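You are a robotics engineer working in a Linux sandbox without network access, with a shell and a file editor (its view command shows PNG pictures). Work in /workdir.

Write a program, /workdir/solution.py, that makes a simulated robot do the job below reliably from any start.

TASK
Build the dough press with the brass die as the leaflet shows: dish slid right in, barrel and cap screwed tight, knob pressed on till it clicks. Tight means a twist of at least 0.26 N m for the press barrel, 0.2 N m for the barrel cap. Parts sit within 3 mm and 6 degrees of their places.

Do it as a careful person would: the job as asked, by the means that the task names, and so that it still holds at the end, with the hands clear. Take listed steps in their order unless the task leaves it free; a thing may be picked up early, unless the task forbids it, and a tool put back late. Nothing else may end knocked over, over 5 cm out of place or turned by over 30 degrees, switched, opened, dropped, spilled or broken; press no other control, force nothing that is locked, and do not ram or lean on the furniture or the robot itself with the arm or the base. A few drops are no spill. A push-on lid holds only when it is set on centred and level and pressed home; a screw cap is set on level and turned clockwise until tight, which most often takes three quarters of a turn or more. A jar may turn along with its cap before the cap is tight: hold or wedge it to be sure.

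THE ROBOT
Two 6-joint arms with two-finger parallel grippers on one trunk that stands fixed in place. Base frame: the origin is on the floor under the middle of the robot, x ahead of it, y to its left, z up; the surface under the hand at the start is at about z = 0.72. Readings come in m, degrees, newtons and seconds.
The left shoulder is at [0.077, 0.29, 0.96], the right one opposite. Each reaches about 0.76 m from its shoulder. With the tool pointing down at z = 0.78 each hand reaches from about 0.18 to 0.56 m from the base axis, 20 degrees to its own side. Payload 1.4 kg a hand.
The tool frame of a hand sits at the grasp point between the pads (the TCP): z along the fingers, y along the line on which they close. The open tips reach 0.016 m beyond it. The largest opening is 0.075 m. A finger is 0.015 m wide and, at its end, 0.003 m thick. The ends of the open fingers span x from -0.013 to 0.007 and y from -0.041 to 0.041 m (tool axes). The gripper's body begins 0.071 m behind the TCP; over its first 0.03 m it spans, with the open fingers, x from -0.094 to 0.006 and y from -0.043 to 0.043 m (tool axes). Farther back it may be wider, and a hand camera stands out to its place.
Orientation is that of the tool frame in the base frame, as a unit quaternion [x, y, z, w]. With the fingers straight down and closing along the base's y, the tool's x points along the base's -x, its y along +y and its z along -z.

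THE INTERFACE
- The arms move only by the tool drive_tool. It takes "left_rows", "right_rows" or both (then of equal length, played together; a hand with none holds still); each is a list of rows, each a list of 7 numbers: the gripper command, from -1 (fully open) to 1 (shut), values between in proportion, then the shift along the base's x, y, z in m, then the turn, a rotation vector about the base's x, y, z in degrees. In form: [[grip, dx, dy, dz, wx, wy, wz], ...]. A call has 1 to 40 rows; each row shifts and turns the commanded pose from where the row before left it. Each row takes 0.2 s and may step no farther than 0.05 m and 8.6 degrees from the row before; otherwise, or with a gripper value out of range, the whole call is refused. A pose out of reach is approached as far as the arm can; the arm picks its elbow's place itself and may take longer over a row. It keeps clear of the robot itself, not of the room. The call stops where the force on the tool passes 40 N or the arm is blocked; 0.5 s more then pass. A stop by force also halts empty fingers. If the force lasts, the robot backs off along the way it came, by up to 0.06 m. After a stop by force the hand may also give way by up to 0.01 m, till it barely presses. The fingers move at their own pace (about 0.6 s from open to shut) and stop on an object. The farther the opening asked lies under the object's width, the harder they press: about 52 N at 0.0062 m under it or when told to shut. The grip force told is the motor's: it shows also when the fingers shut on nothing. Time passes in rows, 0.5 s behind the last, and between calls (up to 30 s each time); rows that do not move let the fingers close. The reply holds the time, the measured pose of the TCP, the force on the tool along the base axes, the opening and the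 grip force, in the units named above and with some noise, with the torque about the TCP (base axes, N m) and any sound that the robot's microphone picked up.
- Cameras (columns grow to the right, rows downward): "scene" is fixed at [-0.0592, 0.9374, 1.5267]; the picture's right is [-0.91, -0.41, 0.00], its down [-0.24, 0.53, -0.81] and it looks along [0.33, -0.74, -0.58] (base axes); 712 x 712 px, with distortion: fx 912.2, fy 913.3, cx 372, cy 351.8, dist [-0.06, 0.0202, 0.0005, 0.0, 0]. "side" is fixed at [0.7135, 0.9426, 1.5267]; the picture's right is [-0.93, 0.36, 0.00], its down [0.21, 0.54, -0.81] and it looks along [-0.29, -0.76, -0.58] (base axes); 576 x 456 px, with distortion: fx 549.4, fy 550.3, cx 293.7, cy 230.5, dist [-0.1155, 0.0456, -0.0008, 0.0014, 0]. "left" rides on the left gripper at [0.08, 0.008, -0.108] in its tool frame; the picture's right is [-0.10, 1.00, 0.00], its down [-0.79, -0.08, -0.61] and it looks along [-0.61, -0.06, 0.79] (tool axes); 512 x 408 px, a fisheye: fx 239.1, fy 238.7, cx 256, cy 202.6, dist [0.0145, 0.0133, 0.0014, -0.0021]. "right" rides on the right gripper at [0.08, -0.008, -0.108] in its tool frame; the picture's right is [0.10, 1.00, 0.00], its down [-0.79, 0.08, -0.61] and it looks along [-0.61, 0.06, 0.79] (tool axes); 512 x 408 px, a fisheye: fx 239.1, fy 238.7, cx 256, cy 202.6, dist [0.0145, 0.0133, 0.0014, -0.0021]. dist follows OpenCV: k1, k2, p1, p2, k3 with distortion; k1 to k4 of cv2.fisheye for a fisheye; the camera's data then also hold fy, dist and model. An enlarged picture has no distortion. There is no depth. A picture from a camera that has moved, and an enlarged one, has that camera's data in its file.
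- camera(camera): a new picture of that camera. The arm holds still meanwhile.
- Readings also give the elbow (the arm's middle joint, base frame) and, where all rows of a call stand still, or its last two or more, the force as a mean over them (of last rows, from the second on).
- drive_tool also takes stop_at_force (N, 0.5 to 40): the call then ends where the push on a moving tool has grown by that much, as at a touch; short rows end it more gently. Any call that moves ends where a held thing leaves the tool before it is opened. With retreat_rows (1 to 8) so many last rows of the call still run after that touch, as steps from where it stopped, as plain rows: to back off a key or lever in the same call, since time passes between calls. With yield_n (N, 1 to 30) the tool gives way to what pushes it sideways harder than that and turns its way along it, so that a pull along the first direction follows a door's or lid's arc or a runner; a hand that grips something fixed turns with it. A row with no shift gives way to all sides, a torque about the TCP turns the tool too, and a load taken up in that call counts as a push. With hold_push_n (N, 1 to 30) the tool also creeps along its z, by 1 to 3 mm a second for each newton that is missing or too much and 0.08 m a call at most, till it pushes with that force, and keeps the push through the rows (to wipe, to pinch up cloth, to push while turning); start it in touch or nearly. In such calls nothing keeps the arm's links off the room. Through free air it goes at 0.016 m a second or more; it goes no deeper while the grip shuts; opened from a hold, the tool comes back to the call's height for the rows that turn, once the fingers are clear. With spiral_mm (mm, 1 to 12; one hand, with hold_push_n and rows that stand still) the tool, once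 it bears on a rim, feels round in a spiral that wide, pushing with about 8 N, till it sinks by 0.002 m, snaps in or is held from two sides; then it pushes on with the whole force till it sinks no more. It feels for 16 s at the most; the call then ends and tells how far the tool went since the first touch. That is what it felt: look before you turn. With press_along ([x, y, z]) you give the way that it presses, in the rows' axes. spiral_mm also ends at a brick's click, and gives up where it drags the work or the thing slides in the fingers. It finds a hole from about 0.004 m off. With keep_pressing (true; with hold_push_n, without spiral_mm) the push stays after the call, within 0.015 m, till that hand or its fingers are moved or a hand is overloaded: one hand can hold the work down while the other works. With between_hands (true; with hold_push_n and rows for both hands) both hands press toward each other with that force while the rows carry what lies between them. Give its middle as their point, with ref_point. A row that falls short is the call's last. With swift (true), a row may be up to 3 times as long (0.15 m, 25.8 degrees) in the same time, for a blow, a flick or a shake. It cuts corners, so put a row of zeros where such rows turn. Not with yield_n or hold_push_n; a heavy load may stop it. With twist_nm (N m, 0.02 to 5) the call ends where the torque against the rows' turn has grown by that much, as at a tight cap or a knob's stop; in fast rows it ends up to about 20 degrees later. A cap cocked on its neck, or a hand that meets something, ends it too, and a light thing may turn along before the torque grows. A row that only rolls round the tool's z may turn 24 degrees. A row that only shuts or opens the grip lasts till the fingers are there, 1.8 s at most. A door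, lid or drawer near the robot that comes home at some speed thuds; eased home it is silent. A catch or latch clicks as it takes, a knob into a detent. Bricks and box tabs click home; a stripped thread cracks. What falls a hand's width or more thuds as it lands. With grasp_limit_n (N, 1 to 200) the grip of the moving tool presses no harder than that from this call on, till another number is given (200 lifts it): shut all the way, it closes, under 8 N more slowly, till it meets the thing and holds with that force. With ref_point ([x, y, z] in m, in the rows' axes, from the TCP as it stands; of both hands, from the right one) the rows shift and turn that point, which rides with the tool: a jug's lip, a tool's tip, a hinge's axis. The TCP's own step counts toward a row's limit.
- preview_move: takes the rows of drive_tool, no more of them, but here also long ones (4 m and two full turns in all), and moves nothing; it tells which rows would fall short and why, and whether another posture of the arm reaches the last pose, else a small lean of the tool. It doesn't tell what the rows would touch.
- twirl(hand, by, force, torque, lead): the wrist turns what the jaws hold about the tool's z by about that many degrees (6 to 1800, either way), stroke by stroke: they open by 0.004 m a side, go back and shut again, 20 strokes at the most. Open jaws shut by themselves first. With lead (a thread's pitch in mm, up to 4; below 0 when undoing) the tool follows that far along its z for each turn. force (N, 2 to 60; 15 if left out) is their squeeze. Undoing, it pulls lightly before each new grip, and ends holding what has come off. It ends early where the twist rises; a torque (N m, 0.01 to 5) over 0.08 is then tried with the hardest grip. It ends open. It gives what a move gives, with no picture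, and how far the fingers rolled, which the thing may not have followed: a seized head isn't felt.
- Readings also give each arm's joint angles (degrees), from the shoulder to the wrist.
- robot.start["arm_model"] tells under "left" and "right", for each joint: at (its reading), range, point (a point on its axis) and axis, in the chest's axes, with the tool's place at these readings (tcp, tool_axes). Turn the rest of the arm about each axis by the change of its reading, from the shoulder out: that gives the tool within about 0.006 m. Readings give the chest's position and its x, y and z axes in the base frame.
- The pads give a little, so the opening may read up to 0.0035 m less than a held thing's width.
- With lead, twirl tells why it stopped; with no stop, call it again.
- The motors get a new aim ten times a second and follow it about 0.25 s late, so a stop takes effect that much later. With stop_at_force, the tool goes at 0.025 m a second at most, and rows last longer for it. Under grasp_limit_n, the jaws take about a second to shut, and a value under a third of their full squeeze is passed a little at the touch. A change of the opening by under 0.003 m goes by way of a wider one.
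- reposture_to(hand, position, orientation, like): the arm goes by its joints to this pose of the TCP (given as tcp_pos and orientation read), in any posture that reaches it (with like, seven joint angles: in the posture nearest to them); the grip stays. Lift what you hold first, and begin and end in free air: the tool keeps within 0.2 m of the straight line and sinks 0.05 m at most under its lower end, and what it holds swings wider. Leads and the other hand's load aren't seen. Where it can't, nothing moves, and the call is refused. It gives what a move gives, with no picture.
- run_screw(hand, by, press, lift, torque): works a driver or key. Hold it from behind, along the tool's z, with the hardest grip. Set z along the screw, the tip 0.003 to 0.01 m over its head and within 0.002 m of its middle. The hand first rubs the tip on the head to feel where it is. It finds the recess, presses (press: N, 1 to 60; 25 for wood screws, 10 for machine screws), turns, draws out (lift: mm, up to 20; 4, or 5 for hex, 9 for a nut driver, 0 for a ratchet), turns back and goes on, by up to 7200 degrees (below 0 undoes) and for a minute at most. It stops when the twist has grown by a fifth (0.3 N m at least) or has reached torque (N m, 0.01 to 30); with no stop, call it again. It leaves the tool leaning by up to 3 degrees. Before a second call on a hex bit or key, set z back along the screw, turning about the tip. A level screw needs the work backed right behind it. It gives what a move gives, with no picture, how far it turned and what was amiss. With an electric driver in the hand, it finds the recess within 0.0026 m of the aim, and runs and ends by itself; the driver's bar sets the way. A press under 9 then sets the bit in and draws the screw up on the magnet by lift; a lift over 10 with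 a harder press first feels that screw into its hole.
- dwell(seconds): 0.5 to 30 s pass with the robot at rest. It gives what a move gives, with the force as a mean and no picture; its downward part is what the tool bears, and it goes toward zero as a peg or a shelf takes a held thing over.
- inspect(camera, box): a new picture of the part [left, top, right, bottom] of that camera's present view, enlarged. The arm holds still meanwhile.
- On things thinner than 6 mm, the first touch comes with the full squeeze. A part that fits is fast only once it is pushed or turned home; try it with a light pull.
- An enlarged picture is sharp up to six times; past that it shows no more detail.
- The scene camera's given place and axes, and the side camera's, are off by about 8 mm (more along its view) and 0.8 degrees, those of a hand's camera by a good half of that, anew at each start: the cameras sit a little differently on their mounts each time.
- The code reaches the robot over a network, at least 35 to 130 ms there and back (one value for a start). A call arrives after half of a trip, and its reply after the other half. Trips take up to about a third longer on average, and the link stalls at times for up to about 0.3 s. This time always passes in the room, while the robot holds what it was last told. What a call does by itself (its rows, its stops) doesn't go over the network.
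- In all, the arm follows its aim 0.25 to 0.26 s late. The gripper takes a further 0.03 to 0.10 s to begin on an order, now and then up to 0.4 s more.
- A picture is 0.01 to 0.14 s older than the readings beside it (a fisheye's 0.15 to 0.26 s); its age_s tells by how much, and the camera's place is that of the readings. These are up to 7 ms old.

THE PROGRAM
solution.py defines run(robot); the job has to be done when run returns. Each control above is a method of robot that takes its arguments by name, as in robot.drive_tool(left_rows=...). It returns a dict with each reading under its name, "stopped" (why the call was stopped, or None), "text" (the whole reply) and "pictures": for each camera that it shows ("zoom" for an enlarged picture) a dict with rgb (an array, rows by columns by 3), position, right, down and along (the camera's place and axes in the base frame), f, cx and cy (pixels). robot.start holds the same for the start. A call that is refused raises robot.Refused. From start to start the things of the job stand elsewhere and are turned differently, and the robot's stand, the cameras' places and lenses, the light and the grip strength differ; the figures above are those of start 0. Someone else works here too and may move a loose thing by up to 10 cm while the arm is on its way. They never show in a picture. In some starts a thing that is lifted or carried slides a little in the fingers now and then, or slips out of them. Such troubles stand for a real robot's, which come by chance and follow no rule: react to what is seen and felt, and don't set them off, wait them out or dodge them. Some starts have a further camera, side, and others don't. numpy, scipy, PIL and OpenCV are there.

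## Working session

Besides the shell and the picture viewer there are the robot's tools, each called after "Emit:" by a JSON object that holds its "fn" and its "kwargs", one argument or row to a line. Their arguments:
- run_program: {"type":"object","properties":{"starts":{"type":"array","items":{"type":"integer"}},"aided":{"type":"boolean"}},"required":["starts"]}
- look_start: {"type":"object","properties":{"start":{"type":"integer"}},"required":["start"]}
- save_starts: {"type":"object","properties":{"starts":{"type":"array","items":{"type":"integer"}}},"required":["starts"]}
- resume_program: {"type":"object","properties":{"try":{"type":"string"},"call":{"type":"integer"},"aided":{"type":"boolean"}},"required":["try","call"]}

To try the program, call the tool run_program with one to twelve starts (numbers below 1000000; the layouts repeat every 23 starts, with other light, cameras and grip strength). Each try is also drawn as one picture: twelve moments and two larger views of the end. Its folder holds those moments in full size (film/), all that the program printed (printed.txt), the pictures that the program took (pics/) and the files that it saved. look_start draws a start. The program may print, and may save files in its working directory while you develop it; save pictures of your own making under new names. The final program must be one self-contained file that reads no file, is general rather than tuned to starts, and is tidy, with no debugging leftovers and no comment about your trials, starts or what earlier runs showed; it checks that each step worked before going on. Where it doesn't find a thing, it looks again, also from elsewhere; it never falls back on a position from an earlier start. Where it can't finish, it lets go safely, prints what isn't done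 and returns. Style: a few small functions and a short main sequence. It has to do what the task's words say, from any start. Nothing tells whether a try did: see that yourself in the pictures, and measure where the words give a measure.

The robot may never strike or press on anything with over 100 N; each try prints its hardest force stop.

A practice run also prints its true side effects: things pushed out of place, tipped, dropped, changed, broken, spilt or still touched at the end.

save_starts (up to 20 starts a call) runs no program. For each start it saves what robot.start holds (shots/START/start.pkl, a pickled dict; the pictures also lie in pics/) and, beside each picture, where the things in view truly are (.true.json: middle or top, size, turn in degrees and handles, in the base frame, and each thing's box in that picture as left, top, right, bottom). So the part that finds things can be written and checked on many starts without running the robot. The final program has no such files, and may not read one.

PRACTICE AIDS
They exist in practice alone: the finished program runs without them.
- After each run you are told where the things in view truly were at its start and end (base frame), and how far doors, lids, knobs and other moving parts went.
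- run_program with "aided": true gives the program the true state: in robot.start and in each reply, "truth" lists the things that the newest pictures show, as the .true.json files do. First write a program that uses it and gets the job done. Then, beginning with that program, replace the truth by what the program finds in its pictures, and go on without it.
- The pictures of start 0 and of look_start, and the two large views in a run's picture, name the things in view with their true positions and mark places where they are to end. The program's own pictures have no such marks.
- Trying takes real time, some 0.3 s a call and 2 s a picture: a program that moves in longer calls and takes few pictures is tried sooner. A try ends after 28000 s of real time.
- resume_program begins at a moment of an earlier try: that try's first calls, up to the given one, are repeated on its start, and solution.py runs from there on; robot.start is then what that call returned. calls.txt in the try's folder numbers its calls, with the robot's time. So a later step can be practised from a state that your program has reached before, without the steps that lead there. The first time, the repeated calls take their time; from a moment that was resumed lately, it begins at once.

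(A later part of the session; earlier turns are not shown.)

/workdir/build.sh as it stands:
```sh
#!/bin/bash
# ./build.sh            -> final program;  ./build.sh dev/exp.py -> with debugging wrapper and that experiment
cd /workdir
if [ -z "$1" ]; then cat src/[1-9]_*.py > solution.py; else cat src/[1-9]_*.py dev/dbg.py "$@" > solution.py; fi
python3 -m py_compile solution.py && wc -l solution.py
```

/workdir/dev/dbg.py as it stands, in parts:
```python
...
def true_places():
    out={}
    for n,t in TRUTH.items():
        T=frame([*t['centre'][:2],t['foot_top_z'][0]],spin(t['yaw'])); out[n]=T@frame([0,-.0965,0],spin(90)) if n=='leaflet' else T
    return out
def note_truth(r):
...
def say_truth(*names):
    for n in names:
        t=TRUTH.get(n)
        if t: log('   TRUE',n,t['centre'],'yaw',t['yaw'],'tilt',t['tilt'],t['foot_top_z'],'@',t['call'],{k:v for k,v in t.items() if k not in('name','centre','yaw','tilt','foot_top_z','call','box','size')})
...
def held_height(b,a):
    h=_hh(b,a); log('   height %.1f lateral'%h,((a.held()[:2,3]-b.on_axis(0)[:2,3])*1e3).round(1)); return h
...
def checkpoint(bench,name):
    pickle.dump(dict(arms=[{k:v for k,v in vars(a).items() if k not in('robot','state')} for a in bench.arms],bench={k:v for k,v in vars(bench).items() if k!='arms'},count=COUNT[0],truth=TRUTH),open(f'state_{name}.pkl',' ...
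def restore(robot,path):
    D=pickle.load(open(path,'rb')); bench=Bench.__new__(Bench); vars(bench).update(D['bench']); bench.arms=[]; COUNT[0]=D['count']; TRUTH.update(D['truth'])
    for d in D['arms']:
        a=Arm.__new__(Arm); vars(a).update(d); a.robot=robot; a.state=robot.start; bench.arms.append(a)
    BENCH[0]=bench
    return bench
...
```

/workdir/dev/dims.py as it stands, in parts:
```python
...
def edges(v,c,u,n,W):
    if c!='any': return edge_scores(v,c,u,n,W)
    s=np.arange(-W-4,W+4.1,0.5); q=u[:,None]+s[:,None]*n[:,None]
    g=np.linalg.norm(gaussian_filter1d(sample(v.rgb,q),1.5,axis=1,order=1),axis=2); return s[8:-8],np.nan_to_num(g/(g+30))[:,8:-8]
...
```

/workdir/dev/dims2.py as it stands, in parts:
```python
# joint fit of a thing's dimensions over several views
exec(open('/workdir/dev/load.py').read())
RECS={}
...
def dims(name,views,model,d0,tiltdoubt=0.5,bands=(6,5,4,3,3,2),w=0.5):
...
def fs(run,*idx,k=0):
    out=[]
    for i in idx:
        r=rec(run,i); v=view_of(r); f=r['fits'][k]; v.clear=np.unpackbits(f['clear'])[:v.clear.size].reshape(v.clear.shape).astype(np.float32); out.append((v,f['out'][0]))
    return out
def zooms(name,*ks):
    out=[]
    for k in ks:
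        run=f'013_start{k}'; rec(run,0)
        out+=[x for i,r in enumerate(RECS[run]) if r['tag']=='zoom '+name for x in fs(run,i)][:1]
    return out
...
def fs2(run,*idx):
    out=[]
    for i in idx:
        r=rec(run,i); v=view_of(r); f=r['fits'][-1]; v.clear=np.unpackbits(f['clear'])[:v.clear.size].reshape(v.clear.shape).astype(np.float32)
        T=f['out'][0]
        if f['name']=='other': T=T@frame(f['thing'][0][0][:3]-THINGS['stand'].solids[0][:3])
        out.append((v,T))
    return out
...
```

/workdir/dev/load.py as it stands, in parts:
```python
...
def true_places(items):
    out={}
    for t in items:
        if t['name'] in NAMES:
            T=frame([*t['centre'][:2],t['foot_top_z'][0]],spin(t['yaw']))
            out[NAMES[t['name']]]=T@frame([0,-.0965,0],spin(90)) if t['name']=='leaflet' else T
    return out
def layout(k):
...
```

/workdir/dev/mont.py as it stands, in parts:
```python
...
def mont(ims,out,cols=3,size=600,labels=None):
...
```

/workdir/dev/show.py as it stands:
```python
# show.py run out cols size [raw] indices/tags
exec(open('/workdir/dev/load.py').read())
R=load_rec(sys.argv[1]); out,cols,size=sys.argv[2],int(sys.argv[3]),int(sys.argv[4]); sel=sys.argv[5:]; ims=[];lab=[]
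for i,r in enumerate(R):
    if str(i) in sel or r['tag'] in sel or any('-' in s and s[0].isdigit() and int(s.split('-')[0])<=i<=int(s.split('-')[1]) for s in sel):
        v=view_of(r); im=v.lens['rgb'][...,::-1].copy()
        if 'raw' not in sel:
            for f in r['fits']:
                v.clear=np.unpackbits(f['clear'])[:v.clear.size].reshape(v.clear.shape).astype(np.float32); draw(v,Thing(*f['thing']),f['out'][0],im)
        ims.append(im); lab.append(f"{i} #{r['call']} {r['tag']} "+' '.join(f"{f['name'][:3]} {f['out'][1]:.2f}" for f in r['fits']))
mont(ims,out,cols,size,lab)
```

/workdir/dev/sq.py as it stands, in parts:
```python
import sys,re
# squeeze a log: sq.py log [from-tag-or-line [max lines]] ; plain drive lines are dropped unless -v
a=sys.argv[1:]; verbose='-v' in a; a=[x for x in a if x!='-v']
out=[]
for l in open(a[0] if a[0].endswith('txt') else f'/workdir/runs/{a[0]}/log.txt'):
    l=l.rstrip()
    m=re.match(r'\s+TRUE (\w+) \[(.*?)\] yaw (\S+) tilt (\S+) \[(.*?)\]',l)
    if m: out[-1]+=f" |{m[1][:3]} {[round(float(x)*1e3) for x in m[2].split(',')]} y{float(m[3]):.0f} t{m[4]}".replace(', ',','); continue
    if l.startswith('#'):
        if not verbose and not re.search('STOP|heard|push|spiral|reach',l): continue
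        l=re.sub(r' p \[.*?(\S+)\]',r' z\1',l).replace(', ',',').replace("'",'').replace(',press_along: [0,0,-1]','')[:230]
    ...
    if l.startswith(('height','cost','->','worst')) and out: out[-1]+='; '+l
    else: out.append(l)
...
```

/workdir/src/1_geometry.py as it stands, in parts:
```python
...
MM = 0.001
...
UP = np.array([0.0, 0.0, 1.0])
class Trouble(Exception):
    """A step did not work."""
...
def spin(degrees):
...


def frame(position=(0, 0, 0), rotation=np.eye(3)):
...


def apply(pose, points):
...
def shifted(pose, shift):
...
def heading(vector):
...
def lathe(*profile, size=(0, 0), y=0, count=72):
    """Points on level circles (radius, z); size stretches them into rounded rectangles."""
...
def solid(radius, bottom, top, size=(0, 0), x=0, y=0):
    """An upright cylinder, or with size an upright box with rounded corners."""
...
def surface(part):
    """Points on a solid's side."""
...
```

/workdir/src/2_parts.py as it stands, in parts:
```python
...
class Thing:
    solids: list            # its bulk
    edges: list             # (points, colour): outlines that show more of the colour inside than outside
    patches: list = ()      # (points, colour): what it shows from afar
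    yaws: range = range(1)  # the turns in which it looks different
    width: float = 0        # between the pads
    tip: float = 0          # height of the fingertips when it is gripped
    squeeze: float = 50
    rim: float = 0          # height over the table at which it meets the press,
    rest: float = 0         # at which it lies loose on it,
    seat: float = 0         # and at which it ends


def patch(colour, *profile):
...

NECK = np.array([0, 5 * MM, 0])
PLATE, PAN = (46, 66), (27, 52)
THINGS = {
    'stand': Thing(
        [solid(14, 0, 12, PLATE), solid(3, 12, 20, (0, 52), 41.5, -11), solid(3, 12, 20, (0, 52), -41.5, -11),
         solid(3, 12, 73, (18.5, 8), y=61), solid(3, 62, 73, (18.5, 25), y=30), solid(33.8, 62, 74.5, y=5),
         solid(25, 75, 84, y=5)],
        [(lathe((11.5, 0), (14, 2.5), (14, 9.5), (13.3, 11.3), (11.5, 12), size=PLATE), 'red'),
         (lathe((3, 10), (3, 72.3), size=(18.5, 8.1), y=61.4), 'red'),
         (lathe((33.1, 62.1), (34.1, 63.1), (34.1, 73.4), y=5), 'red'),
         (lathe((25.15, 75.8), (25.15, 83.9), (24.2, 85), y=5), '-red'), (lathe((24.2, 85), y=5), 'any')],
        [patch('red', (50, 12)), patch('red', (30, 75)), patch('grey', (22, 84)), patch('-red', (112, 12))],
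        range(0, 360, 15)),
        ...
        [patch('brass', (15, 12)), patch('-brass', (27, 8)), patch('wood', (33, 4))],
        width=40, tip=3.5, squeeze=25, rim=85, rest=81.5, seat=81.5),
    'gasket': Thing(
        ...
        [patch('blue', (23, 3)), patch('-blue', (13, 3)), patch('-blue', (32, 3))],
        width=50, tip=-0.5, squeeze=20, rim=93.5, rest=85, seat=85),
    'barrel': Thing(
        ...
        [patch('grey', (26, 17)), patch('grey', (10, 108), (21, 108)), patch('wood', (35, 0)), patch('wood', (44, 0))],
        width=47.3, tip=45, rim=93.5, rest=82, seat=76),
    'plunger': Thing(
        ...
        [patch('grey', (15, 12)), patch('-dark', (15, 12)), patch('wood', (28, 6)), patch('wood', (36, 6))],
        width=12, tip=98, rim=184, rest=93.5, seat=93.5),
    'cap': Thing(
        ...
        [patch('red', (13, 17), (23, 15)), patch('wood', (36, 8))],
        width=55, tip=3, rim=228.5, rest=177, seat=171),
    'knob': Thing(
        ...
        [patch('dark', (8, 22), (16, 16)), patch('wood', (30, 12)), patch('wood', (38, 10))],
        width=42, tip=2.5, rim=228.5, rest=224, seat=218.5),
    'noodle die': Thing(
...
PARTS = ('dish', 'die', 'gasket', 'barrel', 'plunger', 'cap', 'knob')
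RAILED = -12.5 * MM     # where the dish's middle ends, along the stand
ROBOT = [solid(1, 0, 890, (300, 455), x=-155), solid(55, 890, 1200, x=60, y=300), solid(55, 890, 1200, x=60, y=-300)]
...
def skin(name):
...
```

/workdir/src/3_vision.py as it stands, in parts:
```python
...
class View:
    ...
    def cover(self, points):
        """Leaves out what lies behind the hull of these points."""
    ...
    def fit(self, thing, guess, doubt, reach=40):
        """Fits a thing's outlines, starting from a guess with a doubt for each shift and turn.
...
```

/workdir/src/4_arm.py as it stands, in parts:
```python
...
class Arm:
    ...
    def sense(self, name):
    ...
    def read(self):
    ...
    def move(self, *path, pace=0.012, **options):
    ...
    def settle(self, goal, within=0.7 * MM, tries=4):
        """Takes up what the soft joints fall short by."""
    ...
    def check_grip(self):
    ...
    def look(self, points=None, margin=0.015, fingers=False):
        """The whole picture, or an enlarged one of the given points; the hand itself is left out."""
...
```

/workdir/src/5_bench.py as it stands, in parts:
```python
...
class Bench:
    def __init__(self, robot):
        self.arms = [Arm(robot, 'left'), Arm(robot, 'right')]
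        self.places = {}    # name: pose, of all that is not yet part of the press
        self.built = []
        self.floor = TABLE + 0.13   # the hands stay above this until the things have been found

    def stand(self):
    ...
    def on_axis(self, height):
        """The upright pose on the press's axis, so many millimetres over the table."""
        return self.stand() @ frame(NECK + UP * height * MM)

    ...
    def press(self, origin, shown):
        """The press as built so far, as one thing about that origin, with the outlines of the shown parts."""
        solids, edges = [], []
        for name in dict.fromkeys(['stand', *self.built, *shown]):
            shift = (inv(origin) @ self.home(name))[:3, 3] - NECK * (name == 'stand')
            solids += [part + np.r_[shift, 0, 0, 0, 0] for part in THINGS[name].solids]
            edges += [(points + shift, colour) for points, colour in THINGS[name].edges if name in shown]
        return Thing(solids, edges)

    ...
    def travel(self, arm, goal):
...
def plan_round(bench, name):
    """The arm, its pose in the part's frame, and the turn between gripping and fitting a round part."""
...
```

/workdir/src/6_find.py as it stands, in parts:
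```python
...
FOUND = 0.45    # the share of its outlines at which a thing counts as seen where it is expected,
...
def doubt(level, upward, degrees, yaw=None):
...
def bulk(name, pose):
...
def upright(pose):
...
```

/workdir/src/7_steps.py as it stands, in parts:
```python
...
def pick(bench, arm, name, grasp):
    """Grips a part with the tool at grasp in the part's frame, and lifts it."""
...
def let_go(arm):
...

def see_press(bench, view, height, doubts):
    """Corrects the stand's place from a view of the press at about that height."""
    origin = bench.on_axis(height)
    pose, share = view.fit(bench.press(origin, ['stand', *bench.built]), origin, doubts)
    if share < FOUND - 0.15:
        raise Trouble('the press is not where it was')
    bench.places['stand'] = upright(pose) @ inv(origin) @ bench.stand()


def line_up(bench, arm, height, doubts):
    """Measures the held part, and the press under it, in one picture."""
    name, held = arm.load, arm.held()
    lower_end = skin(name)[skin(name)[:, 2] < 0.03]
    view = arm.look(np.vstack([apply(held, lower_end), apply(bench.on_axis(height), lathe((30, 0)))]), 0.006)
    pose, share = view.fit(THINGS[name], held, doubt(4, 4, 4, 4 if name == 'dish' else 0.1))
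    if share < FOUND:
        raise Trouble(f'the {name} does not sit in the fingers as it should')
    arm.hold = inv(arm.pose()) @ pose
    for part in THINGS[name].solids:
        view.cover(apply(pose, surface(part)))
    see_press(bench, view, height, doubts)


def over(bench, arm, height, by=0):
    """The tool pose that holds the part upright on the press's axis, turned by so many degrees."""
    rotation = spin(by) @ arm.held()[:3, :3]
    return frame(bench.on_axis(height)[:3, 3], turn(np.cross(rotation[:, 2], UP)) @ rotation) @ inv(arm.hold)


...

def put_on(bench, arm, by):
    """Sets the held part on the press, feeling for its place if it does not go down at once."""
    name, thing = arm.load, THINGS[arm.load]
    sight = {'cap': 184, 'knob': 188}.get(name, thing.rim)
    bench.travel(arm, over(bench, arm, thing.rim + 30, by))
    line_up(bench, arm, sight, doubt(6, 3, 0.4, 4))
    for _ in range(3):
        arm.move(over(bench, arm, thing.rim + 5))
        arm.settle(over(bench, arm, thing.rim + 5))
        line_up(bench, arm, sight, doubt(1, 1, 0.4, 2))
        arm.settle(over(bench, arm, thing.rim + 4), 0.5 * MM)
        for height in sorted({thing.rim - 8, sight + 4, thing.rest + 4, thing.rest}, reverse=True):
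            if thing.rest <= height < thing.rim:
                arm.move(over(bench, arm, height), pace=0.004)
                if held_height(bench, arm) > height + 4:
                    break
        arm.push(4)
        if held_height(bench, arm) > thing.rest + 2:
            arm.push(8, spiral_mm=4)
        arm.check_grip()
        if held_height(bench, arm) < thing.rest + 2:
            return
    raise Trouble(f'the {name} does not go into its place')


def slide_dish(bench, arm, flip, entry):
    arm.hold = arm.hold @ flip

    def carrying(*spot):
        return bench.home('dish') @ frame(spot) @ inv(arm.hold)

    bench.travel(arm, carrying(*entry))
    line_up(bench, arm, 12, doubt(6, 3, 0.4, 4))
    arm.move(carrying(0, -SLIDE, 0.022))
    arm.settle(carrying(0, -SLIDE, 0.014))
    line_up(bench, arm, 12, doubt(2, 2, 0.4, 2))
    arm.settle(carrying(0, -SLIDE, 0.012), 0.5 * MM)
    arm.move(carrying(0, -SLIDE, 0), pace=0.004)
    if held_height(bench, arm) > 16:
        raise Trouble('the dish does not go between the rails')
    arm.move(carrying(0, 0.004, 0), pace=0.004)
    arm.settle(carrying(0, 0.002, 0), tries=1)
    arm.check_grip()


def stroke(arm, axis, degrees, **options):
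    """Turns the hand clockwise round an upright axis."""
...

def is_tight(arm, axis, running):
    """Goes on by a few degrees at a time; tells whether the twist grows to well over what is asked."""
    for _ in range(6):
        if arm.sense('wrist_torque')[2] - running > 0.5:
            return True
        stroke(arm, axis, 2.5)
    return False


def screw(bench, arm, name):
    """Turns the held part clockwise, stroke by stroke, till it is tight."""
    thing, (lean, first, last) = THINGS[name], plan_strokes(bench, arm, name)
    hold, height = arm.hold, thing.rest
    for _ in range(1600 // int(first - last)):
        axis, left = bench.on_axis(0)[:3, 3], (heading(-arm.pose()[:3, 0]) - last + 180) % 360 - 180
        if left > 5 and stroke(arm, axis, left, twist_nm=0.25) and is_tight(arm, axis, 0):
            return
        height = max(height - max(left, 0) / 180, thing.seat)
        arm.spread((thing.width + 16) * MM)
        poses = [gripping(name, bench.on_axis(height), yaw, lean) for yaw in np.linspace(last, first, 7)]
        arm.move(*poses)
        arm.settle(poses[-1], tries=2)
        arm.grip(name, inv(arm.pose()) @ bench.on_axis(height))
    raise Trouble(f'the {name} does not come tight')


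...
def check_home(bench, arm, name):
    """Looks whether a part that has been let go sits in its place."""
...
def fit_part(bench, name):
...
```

```bash
cd /workdir && python3 - <<'E'
def edit(p,*pairs):
    s=open(p).read()
    for a,b in pairs:
        assert a in s,a
        s=s.replace(a,b)
    open(p,'w').write(s)
s=open('src/2_parts.py').read()
i=s.index("NECK = np"); j=s.index("        [patch('red', (50, 12))")
s=s[:i]+'''PLATE, PAN = (46, 66), (27, 52)
THINGS = {
    'stand': Thing(
        [solid(14, 0, 12, PLATE, y=-5), solid(3, 12, 20, (0, 52), 41.5, -16), solid(3, 12, 20, (0, 52), -41.5, -16),
         solid(3, 12, 73, (18.5, 8), y=56), solid(3, 62, 73, (18.5, 25), y=25), solid(33.8, 62, 74.5), solid(25, 75, 84)],
        [(lathe((11.5, 0), (14, 2.5), (14, 9.5), (13.3, 11.3), (11.5, 12), size=PLATE, y=-5), 'red'),
         (lathe((3, 10), (3, 72.3), size=(18.5, 8.1), y=56.3), 'red'),
         (lathe((33.1, 62.1), (34.1, 63.1), (34.1, 73.4)), 'red'),
         (lathe((25.15, 75.8), (25.15, 83.9), (24.2, 85)), '-red'), (lathe((24.2, 85)), 'any')],
'''+s[j:]
s=s.replace("RAILED = -12.5","RAILED = -17.5")
s=s.replace("""    seat: float = 0         # and at which it ends
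""","""    seat: float = 0         # and at which it ends
    play: float = 0         # how far over its rest it may seem to lie
""")
for a,b in (("rim=85, rest=81.5, seat=81.5","rim=85, rest=81.5, seat=81.5, play=2"),("rim=93.5, rest=85, seat=85","rim=93.5, rest=85, seat=85, play=3"),("rest=82, seat=76","rest=82, seat=76, play=2"),("rest=93.5, seat=93.5","rest=93.5, seat=93.5, play=5"),("rest=177, seat=171","rest=177, seat=171, play=3"),("rest=224, seat=218.5","rest=224, seat=218.5, play=2.5")):
    assert a in s; s=s.replace(a,b)
open('src/2_parts.py','w').write(s)
edit('src/5_bench.py',("frame(NECK + UP * height * MM)","frame(UP * height * MM)"),(" - NECK * (name == 'stand')",""),
("        self.built = []\n","        self.built = []\n        self.taken_from = None      # where the held part stood\n"))
s=open('src/7_steps.py').read()
i=s.index("def see_press"); j=s.index("def over(")
s=s[:i]+'''def see_press(bench, view, height, doubts):
    """Corrects the stand's place from a view of the press at about that height."""
    origin = bench.on_axis(height)
    shown = ['stand', *(name for name in bench.built if name in ('barrel', 'plunger', 'cap'))]
    pose, share = view.fit(bench.press(origin, shown), origin, doubts)
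    if share < FOUND - 0.1:
        raise Trouble('the press is not where it was')
    bench.places['stand'] = upright(pose) @ inv(origin) @ bench.stand()


def line_up(bench, arm, height, doubts):
    """Measures the held part, and the press under it, in one picture."""
    name, thing, held = arm.load, THINGS[arm.load], arm.held()
    lower_end = skin(name)[skin(name)[:, 2] < 0.03]
    view = arm.look(np.vstack([apply(held, lower_end), apply(bench.on_axis(height), lathe((30, 0)))]), 0.006)
    screened = Thing(thing.solids + bench.press(held, []).solids, thing.edges)
    pose, share = view.fit(screened, held, doubt(4, 4, 4, 4 if name == 'dish' else 0.1))
    if share < FOUND:
        raise Trouble(f'the {name} does not sit in the fingers as it should')
    arm.hold = inv(arm.pose()) @ pose
    for part in thing.solids:
        view.cover(apply(pose, surface(part)))
    see_press(bench, view, height, doubts)


'''+s[j:]
i=s.index("def put_on"); j=s.index("def slide_dish")
s=s[:i]+'''def lower(bench, arm, floor, aside):
    """Lowers the held part in short steps, till it is at the floor or meets something; tells its height."""
    height = held_height(bench, arm)
    while height > floor:
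        height -= 3 if height > floor + 3 else 1.5
        arm.move(shifted(over(bench, arm, height), aside), pace=0.004)
        if held_height(bench, arm) > height + 4:
            break
    return held_height(bench, arm)


def put_on(bench, arm, by):
    """Sets the held part on the press; where it catches, it is tried again a little to the side."""
    name, thing = arm.load, THINGS[arm.load]
    sight = {'cap': 184, 'knob': 188}.get(name, thing.rim)
    bench.travel(arm, over(bench, arm, thing.rim + 30, by))
    line_up(bench, arm, sight, doubt(6, 3, 0.4, 4))
    for ahead, across in (0, 0), (0, 0), (1.5, 0), (-1.5, 0), (0, 1.5), (0, -1.5), (3, 0), (-3, 0):
        arm.move(over(bench, arm, thing.rim + 5), pace=0.006)
        arm.settle(over(bench, arm, thing.rim + 5))
        line_up(bench, arm, sight, doubt(1, 1, 0.4, 2))
        aside = spin(heading(-arm.pose()[:3, 0])) @ [ahead * MM, across * MM, 0]
        arm.settle(shifted(over(bench, arm, thing.rim + 4), aside), 0.5 * MM)
        height = lower(bench, arm, thing.rest - 3, aside)
        arm.check_grip()
        if height < thing.rest + thing.play:
            return
    raise Trouble(f'the {name} does not go into its place')


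'''+s[j:]
s=s.replace("arm.settle(carrying(0, 0.002, 0), tries=1)","arm.settle(carrying(0, 0.002, 0), tries=3)")
i=s.index("def is_tight"); j=s.index("def screw")
s=s[:i]+'''def is_tight(arm, axis, running):
    """Goes on by a few degrees at a time; tells whether the twist grows to well over what is asked."""
    for count in range(10):
        stroke(arm, axis, 2.5)
        twist = arm.sense('wrist_torque')[2] - running
        if twist > 0.5 or (twist < 0.15 and count > 2):
            break
    return twist > 0.5


'''+s[j:]
open('src/7_steps.py','w').write(s)
edit('dev/dbg.py',("if n=='leaflet' else T\n","if n=='leaflet' else T@frame([0,.005,0]) if n=='stand' else T\n"))
edit('dev/load.py',("if t['name']=='leaflet' else T\n","if t['name']=='leaflet' else T@frame([0,.005,0]) if t['name']=='press stand' else T\n"))
E
cat > dev/e7.py <<'E'
@guarded
def run(robot):
    bench=restore(robot,'/workdir/runs/014_start0/state_barrel.pkl'); bench.places['stand']=bench.stand()@frame([0,.005,0])
    fit_part(bench,'plunger'); checkpoint(bench,'plunger')
    name='cap'; arm,grasp,plan=plan_round(bench,name); pick(bench,arm,name,grasp); put_on(bench,arm,plan); checkpoint(bench,'capon')
    arm.look(bulk(name,arm.held())); say_truth('cap','plunger')
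    screw(bench,arm,name); checkpoint(bench,'captight'); arm.look(bulk(name,arm.held())); say_truth('cap','plunger')
    let_go(arm); check_home(bench,arm,name); bench.built.append(name); checkpoint(bench,'cap')
    name='knob'; arm,grasp,plan=plan_round(bench,name); pick(bench,arm,name,grasp); checkpoint(bench,'knobup'); put_on(bench,arm,plan); checkpoint(bench,'knobon')
    arm.look(bulk(name,arm.held())); say_truth('knob','plunger')
E
./build.sh dev/e7.py
```

```text
1162 solution.py
```

Emit:
{"fn": "resume_program", "kwargs": {
  "try": "014_start0",
  "call": 251,
  "aided": true
}}

```text
start 0: the program ran to its end; ended at 735 s after 246 calls; force stops 0; side effects: dp cap is still touched; dp cap does not stay where it was left; picture: runs/015_start0/film.png
truly, at the start (base frame, m): press stand middle [0.41, 0.062, 0.762], turned -89.0 degrees; catch dish middle [0.378, -0.179, 0.729], turned -71.0 degrees; stick die middle [0.332, 0.186, 0.726], turned -84.0 degrees; press gasket middle [0.314, 0.278, 0.734], turned -88.0 degrees; press plunger middle [0.485, -0.315, 0.787], turned 14.0 degrees; press barrel middle [0.429, 0.187, 0.774], turned 23.0 degrees; barrel cap middle [0.339, -0.072, 0.728], turned 1.0 degrees; palm knob middle [0.447, 0.324, 0.732], turned 130.0 degrees; gasket rest middle [0.314, 0.278, 0.726], turned -88.0 degrees; blue tray left inner wall middle [0.42, -0.388, 0.721], turned to 0.0 degrees (shut 90.0, open 0.0); noodle die middle [0.34, 0.345, 0.726], turned -90.0 degrees; blue tray left wall top middle [0.42, -0.415, 0.721], turned to 0.0 degrees (shut 90.0, open 0.0); blue tray left front ear middle [0.331, -0.441, 0.721], turned to 0.0 degrees (shut 90.0, open 0.0); blue tray left outer wall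 middle [0.42, -0.443, 0.721], turned to 0.0 degrees (shut 90.0, open 0.0); leaflet middle [0.659, 0.001, 0.853], turned -99.0 degrees; egg middle [0.707, -0.103, 1.076], turned 17.0 degrees
truly, at the end (base frame, m): press stand middle [0.41, 0.062, 0.762], turned -89.0 degrees; catch dish middle [0.396, 0.061, 0.741], turned -89.0 degrees; stick die middle [0.415, 0.062, 0.808], turned -106.0 degrees; press gasket middle [0.414, 0.062, 0.807], turned -139.0 degrees; press plunger middle [0.415, 0.063, 0.882], turned 63.0 degrees; press barrel middle [0.415, 0.063, 0.85], turned -57.0 degrees; barrel cap middle [0.413, 0.064, 0.913], turned 21.0 degrees; palm knob middle [0.447, 0.324, 0.732], turned 130.0 degrees; blue tray left front ear middle [0.331, -0.441, 0.721], turned to 0.0 degrees (shut 90.0, open 0.0); leaflet middle [0.659, 0.001, 0.853], turned -99.0 degrees; blue tray left inner wall middle [0.42, -0.388, 0.721], turned to 0.0 degrees (shut 90.0, open 0.0); blue tray left wall top middle [0.42, -0.415, 0.721], turned to 0.0 degrees (shut 90.0, open 0.0); blue tray left outer wall middle [0.42, -0.443, 0.721], turned to 0.0 degrees (shut 90.0, open 0.0); gasket rest middle [0.314, 0.278, 0.726], turned -88.0 degrees; blue tray front wall middle [0.329, -0.57, 0.721], turned to 0.0 degrees (shut 90.0, open 0.0); blue tray middle [0.42, -0.57, 0.721], turned -90.0 degrees
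truly, parts that move: blue tray left inner wall turns from 90 (shut) to 0 (open) degrees: 0 at the start, 0 to 0 on the way, 0 at the end; blue tray left wall top turns from 90 (shut) to 0 (open) degrees: 0 at the start, 0 to 0 on the way, 0 at the end; blue tray left front ear turns from 90 (shut) to 0 (open) degrees: 0 at the start, 0 to 0 on the way, 0 at the end; blue tray left outer wall turns from 90 (shut) to 0 (open) degrees: 0 at the start, 0 to 0 on the way, 0 at the end; blue tray front wall turns from 90 (shut) to 0 (open) degrees: 0 at the start, 0 to 0 on the way, 0 at the end; blue tray left back ear turns from 90 (shut) to 0 (open) degrees: 0 at the start, 0 to 0 on the way, 0 at the end; blue tray back wall turns from 90 (shut) to 0 (open) degrees: 0 at the start, 0 to 0 on the way, 0 at the end
                                                                  ~~~~~~^^^^^^^^^^^^^^^^
  File "solution.py", line 1117, in g
    r=f(*a,**k)
  File "solution.py", line 961, in put_on
    raise Trouble(f'the {name} does not go into its place')
<run_path>.Trouble: the cap does not go into its place
```

```bash
cd /workdir; python3 dev/sq.py 015_start0 | sed -e 's/; height / /g; s/ lateral //g' | cut -c1-700 | head -50; python3 dev/show.py 015_start0 /tmp/a.png 3 600 4-9
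```

```text
== search ['stand', 'plunger']
== plan_round plunger; cost plunger 1.5; -> ['right', 'lean 35 yaw -2', np.float64(48.43831586078592)]
== pick plunger
pic 0 plunger 0.89 moved [-0.7 3.2 -2.1 -0.7 -0. 0.] err [2.7 -0.6 -5.1]
pic 1 plunger 0.85 moved [0.3 -0.7 0.4 -0.6 -0.1 0.] err [3. -1.3 -4.6]
== put_on
pic 2 other 0.93 moved [-0.8 -0.5 0.5 -0.3 0.3 -0.]
pic 2 other 0.91 moved [1.7 0.2 -2.9 -0.1 0.2 -0.9]
pic 3 other 0.93 moved [-0.3 0.1 0.1 0.1 0.1 -0.]
pic 3 other 0.94 moved [-0.5 0.2 0.4 -0. 0.2 -0.1] 188.1[0.4 -0.4] 184.2[1.5 0.8] 181.5[-0.5 -0.6] 181.5[-0. -0.] 173.2[-0.5 -0.9] 173.2[-0.5 -0.8] 167.9[-0. -0.] 167.8[-0. -0.1] 162.1[0.5 -0.7] 161.9[-0.6 0.4] 157.5[-0. 0.1] 155.8[-0.2 0.] 151.9[-0.2 -0.2] 148.3[0.3 -0.3] 147.0[-0.1 0.1] 142.9[-0. 0.1] 139.7[0.1 -0.1] 139.4[0. -0.3] 135.4[-0.3 -0.2] 131.4[-0.5 -0.3] 128.7[-0.5 -0.1] 126.4[-0.7 -0.] 122.0[-0.2 -0.2] 119.5[0.1 -0.2] 112.6[-0.2 0.1] 112.2[-0.2 0.1] 110.8[0.2 -0.3] 108.1[-0. 0.1] 106.0[0.4 -0.5] 101.5[-0.1 0.1] 98.2[0. 0.2] 95.4[-0.1 0.2] 95.1[-0.2 0.2] 95.0[-0.2 0.4] 95.0[-0.2 0.4] |sta [410,62,762] y-89 t0 |plu [415,63,882] y63 t0
== let_go
== check_home plunger
pic 4 other 0.81 moved [0.2 -0.2 0.1 0.2 0.1 0.] |sta [410,62,762] y-89 t0 |plu [415,63,881] y63 t0
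CHECKPOINT plunger call 314
== plan_round cap; cost cap 0.6; -> ['left', 'lean 20 yaw -53', np.float64(19.645184468247834)]
== pick cap
pic 5 cap 0.97 moved [-1.6 -1.3 2.9 -0.2 0.1 0.] err [-1.9 -1.4 2.4]
pic 6 cap 0.85 moved [0.6 -0.1 0.3 -0.5 0. 0.] err [-1.3 -1.5 2.7]
== put_on
pic 7 other 0.93 moved [-0.4 0.1 0.3 -0.6 -0.1 0.]
pic 7 other 0.78 moved [1.3 0.1 -0.5 -0.1 0.2 0.1]
pic 8 other 0.77 moved [-0.1 0.1 0.2 0.1 -0. 0.]
pic 8 other 0.54 moved [-1. -0.5 -0.7 -0.5 -0.2 0.4] 232.4[0.1 -0.3] 229.9[-0.2 -0.1] 225.3[-1.5 -0.2] 224.7[0.5 -1.2] 218.8[-0.5 0.1] 218.1[-0.2 -0.3] 217.0[1.3 0.8] 211.0[0.2 -0.2] 210.7[0.2 -0.8] 210.4[0.7 -0.6] 210.4[0.7 -0.6]
pic 9 other 0.75 moved [-0.1 0. 0.1 -0.1 0. -0.]
pic 9 other 0.57 moved [0.1 0.6 0.1 -0.3 -0.2 -0.1] 232.9[0.2 -0.4] 230.4[0.1 0.2] 225.4[-0.9 0.1] 225.5[-0.4 0.8] 219.4[0.5 -0.7] 218.1[0.2 -0.3] 214.5[-0.4 0.2] 213.0[0.5 0.5] 209.3[-0.5 0.4] 206.7[0.3 0.2] 202.8[-0.6 -0.3] 199.7[-0.7 0.1] 196.4[0.8 -0.3] 194.2[0.3 -0.5] 190.7[-0. -0.] 188.9[-0.4 0.4] 187.0[0.5 0.3] 186.8[0.5 -0.6] 186.8[0.5 -0.6]
pic 10 other 0.80 moved [-0. 0. 0.1 0. -0. 0.]
pic 10 other 0.59 moved [-0.5 -0.6 -0.2 -0.5 -0.2 -0.1] 232.0[1.2 -0.4] 229.7[1.1 -0.4] 227.5[1.7 -1.4] 224.5[1. -1.1] 219.2[0.5 -0.7] 217.7[0.6 -0.3] 215.6[1.6 -1.5] 211.1[1.5 -1.5] 211.2[3.3 -2.1] 210.6[2. -0.7] 210.6[2. -0.7]
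pic 11 other 0.75 moved [0. 0.1 0. 0.1 -0.1 0.]
pic 11 other 0.61 moved [0.7 -0.3 0.8 -0.5 -0.4 0.1] 233.0[-1.2 0.7] 231.2[-0.6 0.2] 225.6[-1.6 1.1] 225.5[-1.4 0.6] 220.0[-1.7 1.] 219.7[-0.9 0.8] 215.0[-1.2 0.9] 213.8[-0.6 1.2] 209.9[-0.9 1.] 204.6[-1.7 0.6] 202.8[-2.2 0.8] 201.3[-1. 1.1] 197.5[-0.9 0.6] 192.6[-1.6 1.2] 190.7[-0.5 1.1] 188.0[-1.4 0.7] 186.9[-0.5 0.2] 186.3[-0.3 0.1] 186.3[-0.3 0.1]
pic 12 other 0.82 moved [0. -0. -0. -0.1 0.1 -0.]
pic 12 other 0.59 moved [-0.6 0.3 -0.6 -0.4 -0.3 0.1] 230.5[-0.3 1.5] 229.8[1.9 1.2] 223.4[0.7 1.] 222.9[0.6 1.6] 221.4[2. 0.6] 213.5[-0.2 2.] 213.3[0. 2.] 211.6[2.2 0.4] 210.8[3.7 -0.3] 210.8[3.7 -0.3]
pic 13 other 0.75 moved [0. 0. -0. 0.1 -0.1 0.]
pic 13 other 0.60 moved [-0.3 -0.6 -0. -0.5 -0.2 -0.2] 233.0[-1.4 -1.6] 231.7[-1.3 -1.] 230.3[-0.1 -1.9] 223.5[-0.6 -0.8] 220.2[-1.3 -0.6] 218.3[-1.4 -1.5] 215.9[-0.4 -1.8] 210.7[-1.4 -1.] 211.1[1.3 -1.5] 210.8[1.5 -2.9] 210.8[1.5 -2.9]
pic 14 other 0.74 moved [-0. -0. 0. -0.1 0.1 0.]
pic 14 other 0.57 moved [1.1 1.5 -0.1 -0.4 -0.3 0.2] 233.5[3.2 -2.2] 231.0[3. -1.3] 226.6[1.8 -1.] 226.1[2.9 -2.1] 220.6[2.4 -1.6] 216.0[2. -1.5] 216.0[2. -1.5] 211.4[2.7 -1.7] 211.2[2.3 -0.9] 211.6[5.4 -3.6] 211.6[5.4 -3.6]
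pic 15 other 0.82 moved [0. -0.1 -0. -0.1 0.1 0.]
pic 15 other 0.58 moved [-0.8 -0.7 0.2 -0.4 -0.1 0.1] 232.8[-2.5 1.8] 230.0[-2.3 1.8] 227.4[-1.6 1.2] 223.6[-3.3 1.9] 222.6[-2. 1.5] 217.0[-2.3 1.8] 214.2[-2.9 1.3] 213.0[-3.4 2.3] 210.8[-1.5 1.] 206.2[-1.6 1.4] 200.7[-2.9 1.8] 200.3[-2.2 1.2] 197.6[-2.4 1.2] 192.9[-2.8 1.8] 192.0[-2.3 1.9] 187.1[-3. 2.2] 186.9[-3. 2.] 186.6[-2.9 1.8] 186.6[-2.9 1.8]
TROUBLE the cap does not go into its place
Traceback (most recent call last):
File "solution.py", line 1148, in run
try: f(Spy(robot))
~^^^^^^^^^^^^
File "solution.py", line 1157, in run
name='cap'; arm,grasp,plan=plan_round(bench,name); pick(bench,arm,name,grasp); put_on(bench,arm,plan); checkpoint(bench,'capon')
~~~~~~^^^^^^^^^^^^^^^^
File "solution.py", line 1117, in g
r=f(*a,**k)
File "solution.py", line 961, in put_on
raise Trouble(f'the {name} does not go into its place')
<run_path>.Trouble: the cap does not go into its place
```

View /tmp/a.png

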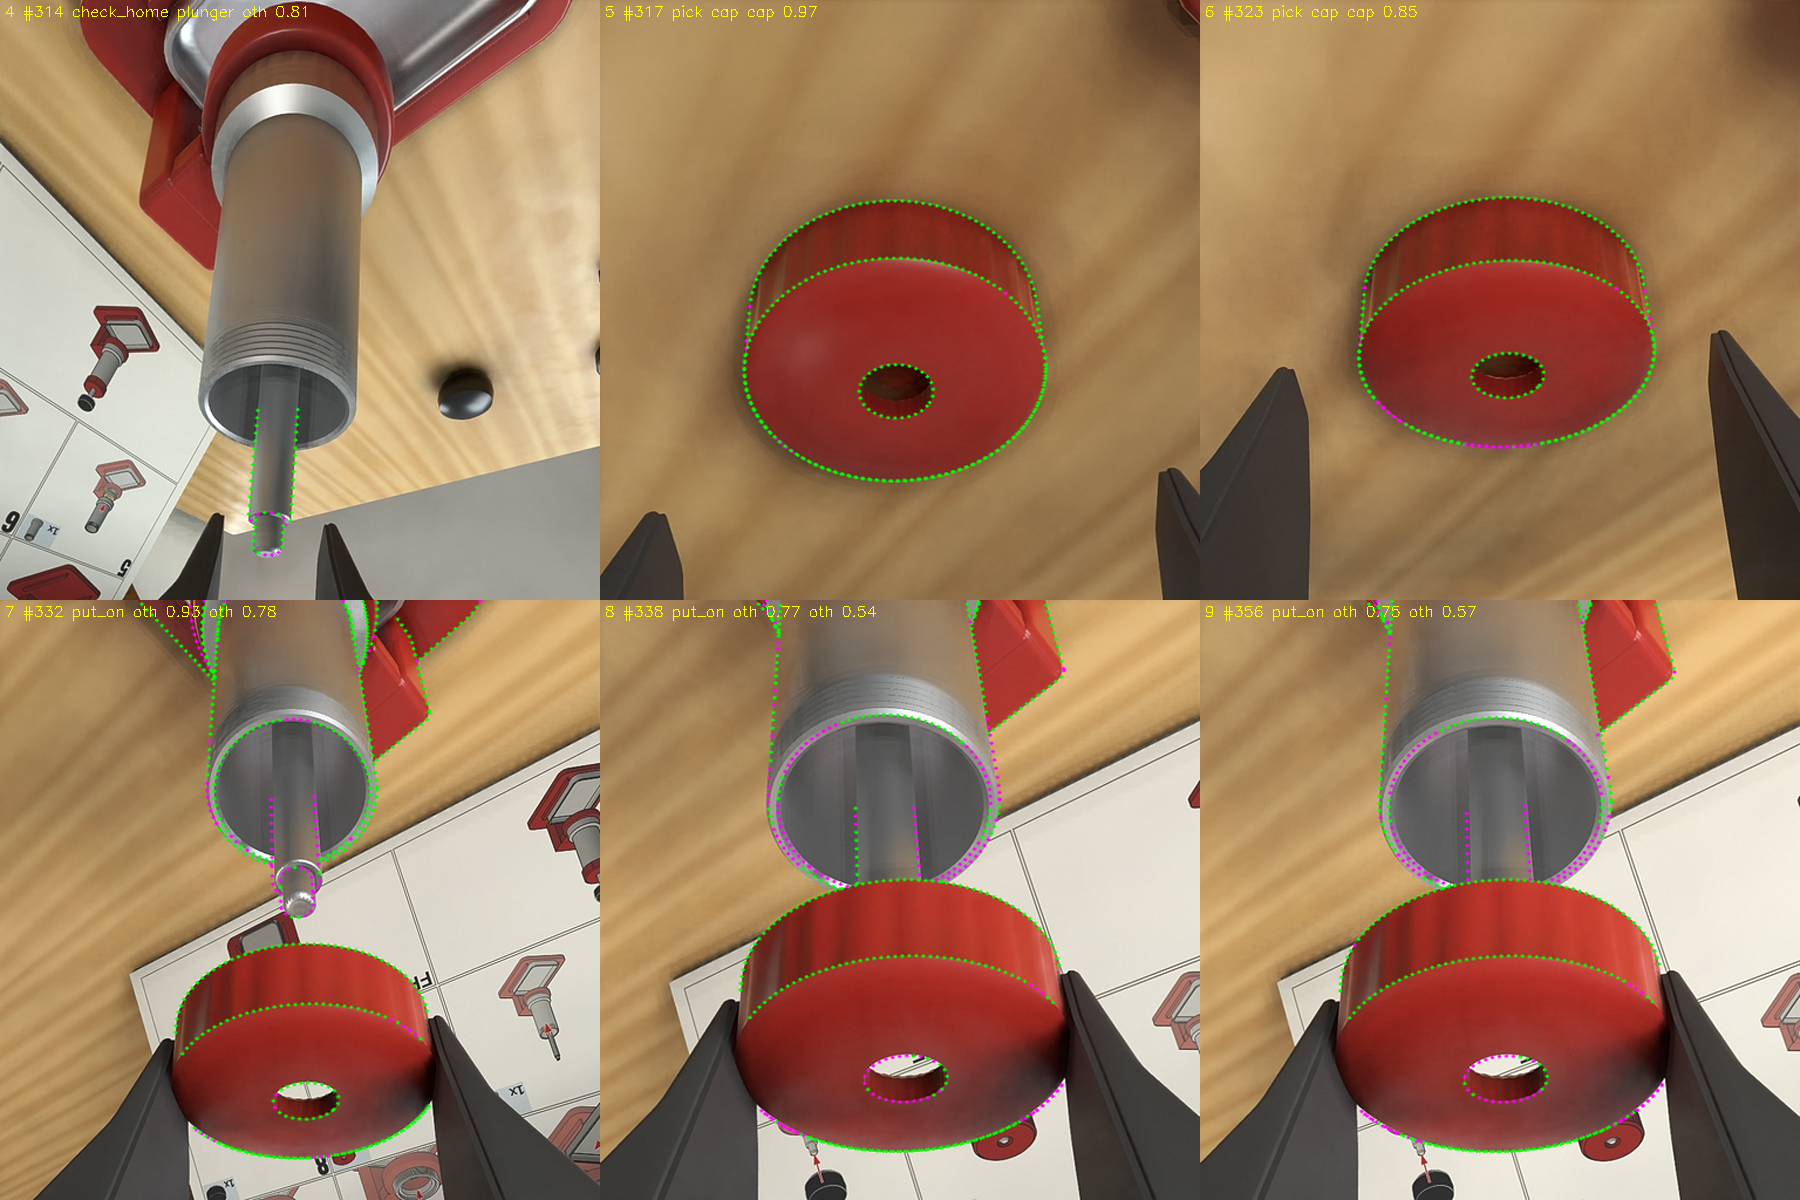

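```bash
cd /workdir && cat > dev/t.py <<'E'
exec(open('/workdir/dev/dims2.py').read())
run='015_start0'
def cap(r,z0,z1,r2,z2,z3,rh,zh): return Thing(THINGS['cap'].solids,[(lathe((r, z0), (r, z1), (20, z3),(8,17)), 'red'), (lathe((r2, z2)), 'any'), (lathe((rh, zh)), 'any')])
ims=dims('cap',fs(run,8,9,7,5,6,10,11)+zooms('cap',0,1,4),cap,dict(r=27.3,z0=0,z1=14.9,r2=27.3,z2=14.85,z3=16.4,rh=6.7,zh=16.9),tiltdoubt=2,w=.3)[:3]
S=THINGS['stand']; DS=[solid(10.5,12,29.5,PAN,y=-17.5),solid(6,100,218)]
def up(th,z): return [p+np.r_[0,0,z*MM,0,0,0,0] for p in th.solids],[(p+[0,0,z*MM],c) for p,c in th.edges]
def bar(ro,r1,z1,r2,zt,rt): return Thing([solid(29,0,15),solid(23.5,0,107)],[(lathe((29, 15)), 'light'), (lathe((23.65, 19)), '-light'), (lathe((29, 0.3), (29, 15)), 'any'),(lathe((23.65, 19), (ro, zt),(rt,108)), 'any'), (lathe((r1, z1)), 'any'),(lathe((r2,108)),'any')])
def m(**k):
    a,b=up(bar(**k),76); s=Thing(S.solids+a+DS,S.edges[:3]+b); return Thing(*up(s,-184))
V=[(v,T@frame(UP*.184)) for v,T in fs2(run,8,9,7,2,3,10,11)]
ims+=dims('barrel',V,m,dict(ro=23.65,r1=21.7,z1=108,r2=23.05,zt=107.1,rt=23.05),tiltdoubt=1.5,bands=(10,6,5,4,3,3,2))[:3]
mont(ims[:6],'/tmp/a.png',3,600,['']*9)
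E
time python3 dev/t.py
```

```text
cap 0.17 {'r': 27.28, 'z0': -0.03, 'z1': 14.9, 'r2': 27.27, 'z2': 14.92, 'z3': 16.4, 'rh': 6.68, 'zh': 16.71}
  share 0.85 depth err 0.2 of 149 [ 0.1  -0.08 -0.09 -0.09 -0.13]
  share 0.85 depth err 0.2 of 149 [ 0.14 -0.09 -0.14 -0.05 -0.15]
  share 0.89 depth err -0.0 of 149 [ 0.02 -0.01  0.02 -0.06 -0.13]
  share 0.92 depth err -0.0 of 189 [-0.02  0.01  0.02 -0.09 -0.01]
  share 0.89 depth err -0.1 of 160 [-0.03 -0.    0.1  -0.25 -0.05]
  share 0.87 depth err 0.2 of 149 [ 0.13 -0.08 -0.13 -0.05 -0.16]
  share 0.84 depth err 0.2 of 149 [ 0.12 -0.1  -0.14 -0.08 -0.12]
  share 0.97 depth err -0.2 of 394 [-0.16 -0.25  0.06 -0.32  0.23]
  share 0.92 depth err -0.1 of 418 [-0.19 -0.13 -0.04 -0.47  0.21]
  share 0.97 depth err 0.1 of 437 [-0.05 -0.07 -0.23 -0.2   0.09]
barrel 0.13 {'ro': 23.68, 'r1': 21.69, 'z1': 107.98, 'r2': 23.02, 'zt': 106.99, 'rt': 23.03}
  share 0.90 depth err -0.6 of 184 [ 0.1  -0.56  1.15  0.56  0.31]
  share 0.89 depth err -0.4 of 183 [ 0.39 -0.4   1.02  0.38  0.4 ]
  share 0.88 depth err 0.0 of 208 [ 0.   -0.03  0.    0.02 -0.  ]
  share 0.89 depth err 0.1 of 227 [ 0.02  0.03 -0.04  0.01 -0.  ]
  share 0.92 depth err 0.0 of 202 [ 0.02  0.02 -0.04  0.01  0.  ]
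  share 0.88 depth err -0.5 of 183 [ 0.36 -0.4   1.12  0.38  0.38]
  share 0.88 depth err -0.4 of 183 [ 0.41 -0.4   1.03  0.33  0.38]
real	0m21.297s
user	0m27.912s
sys	0m0.248s
```

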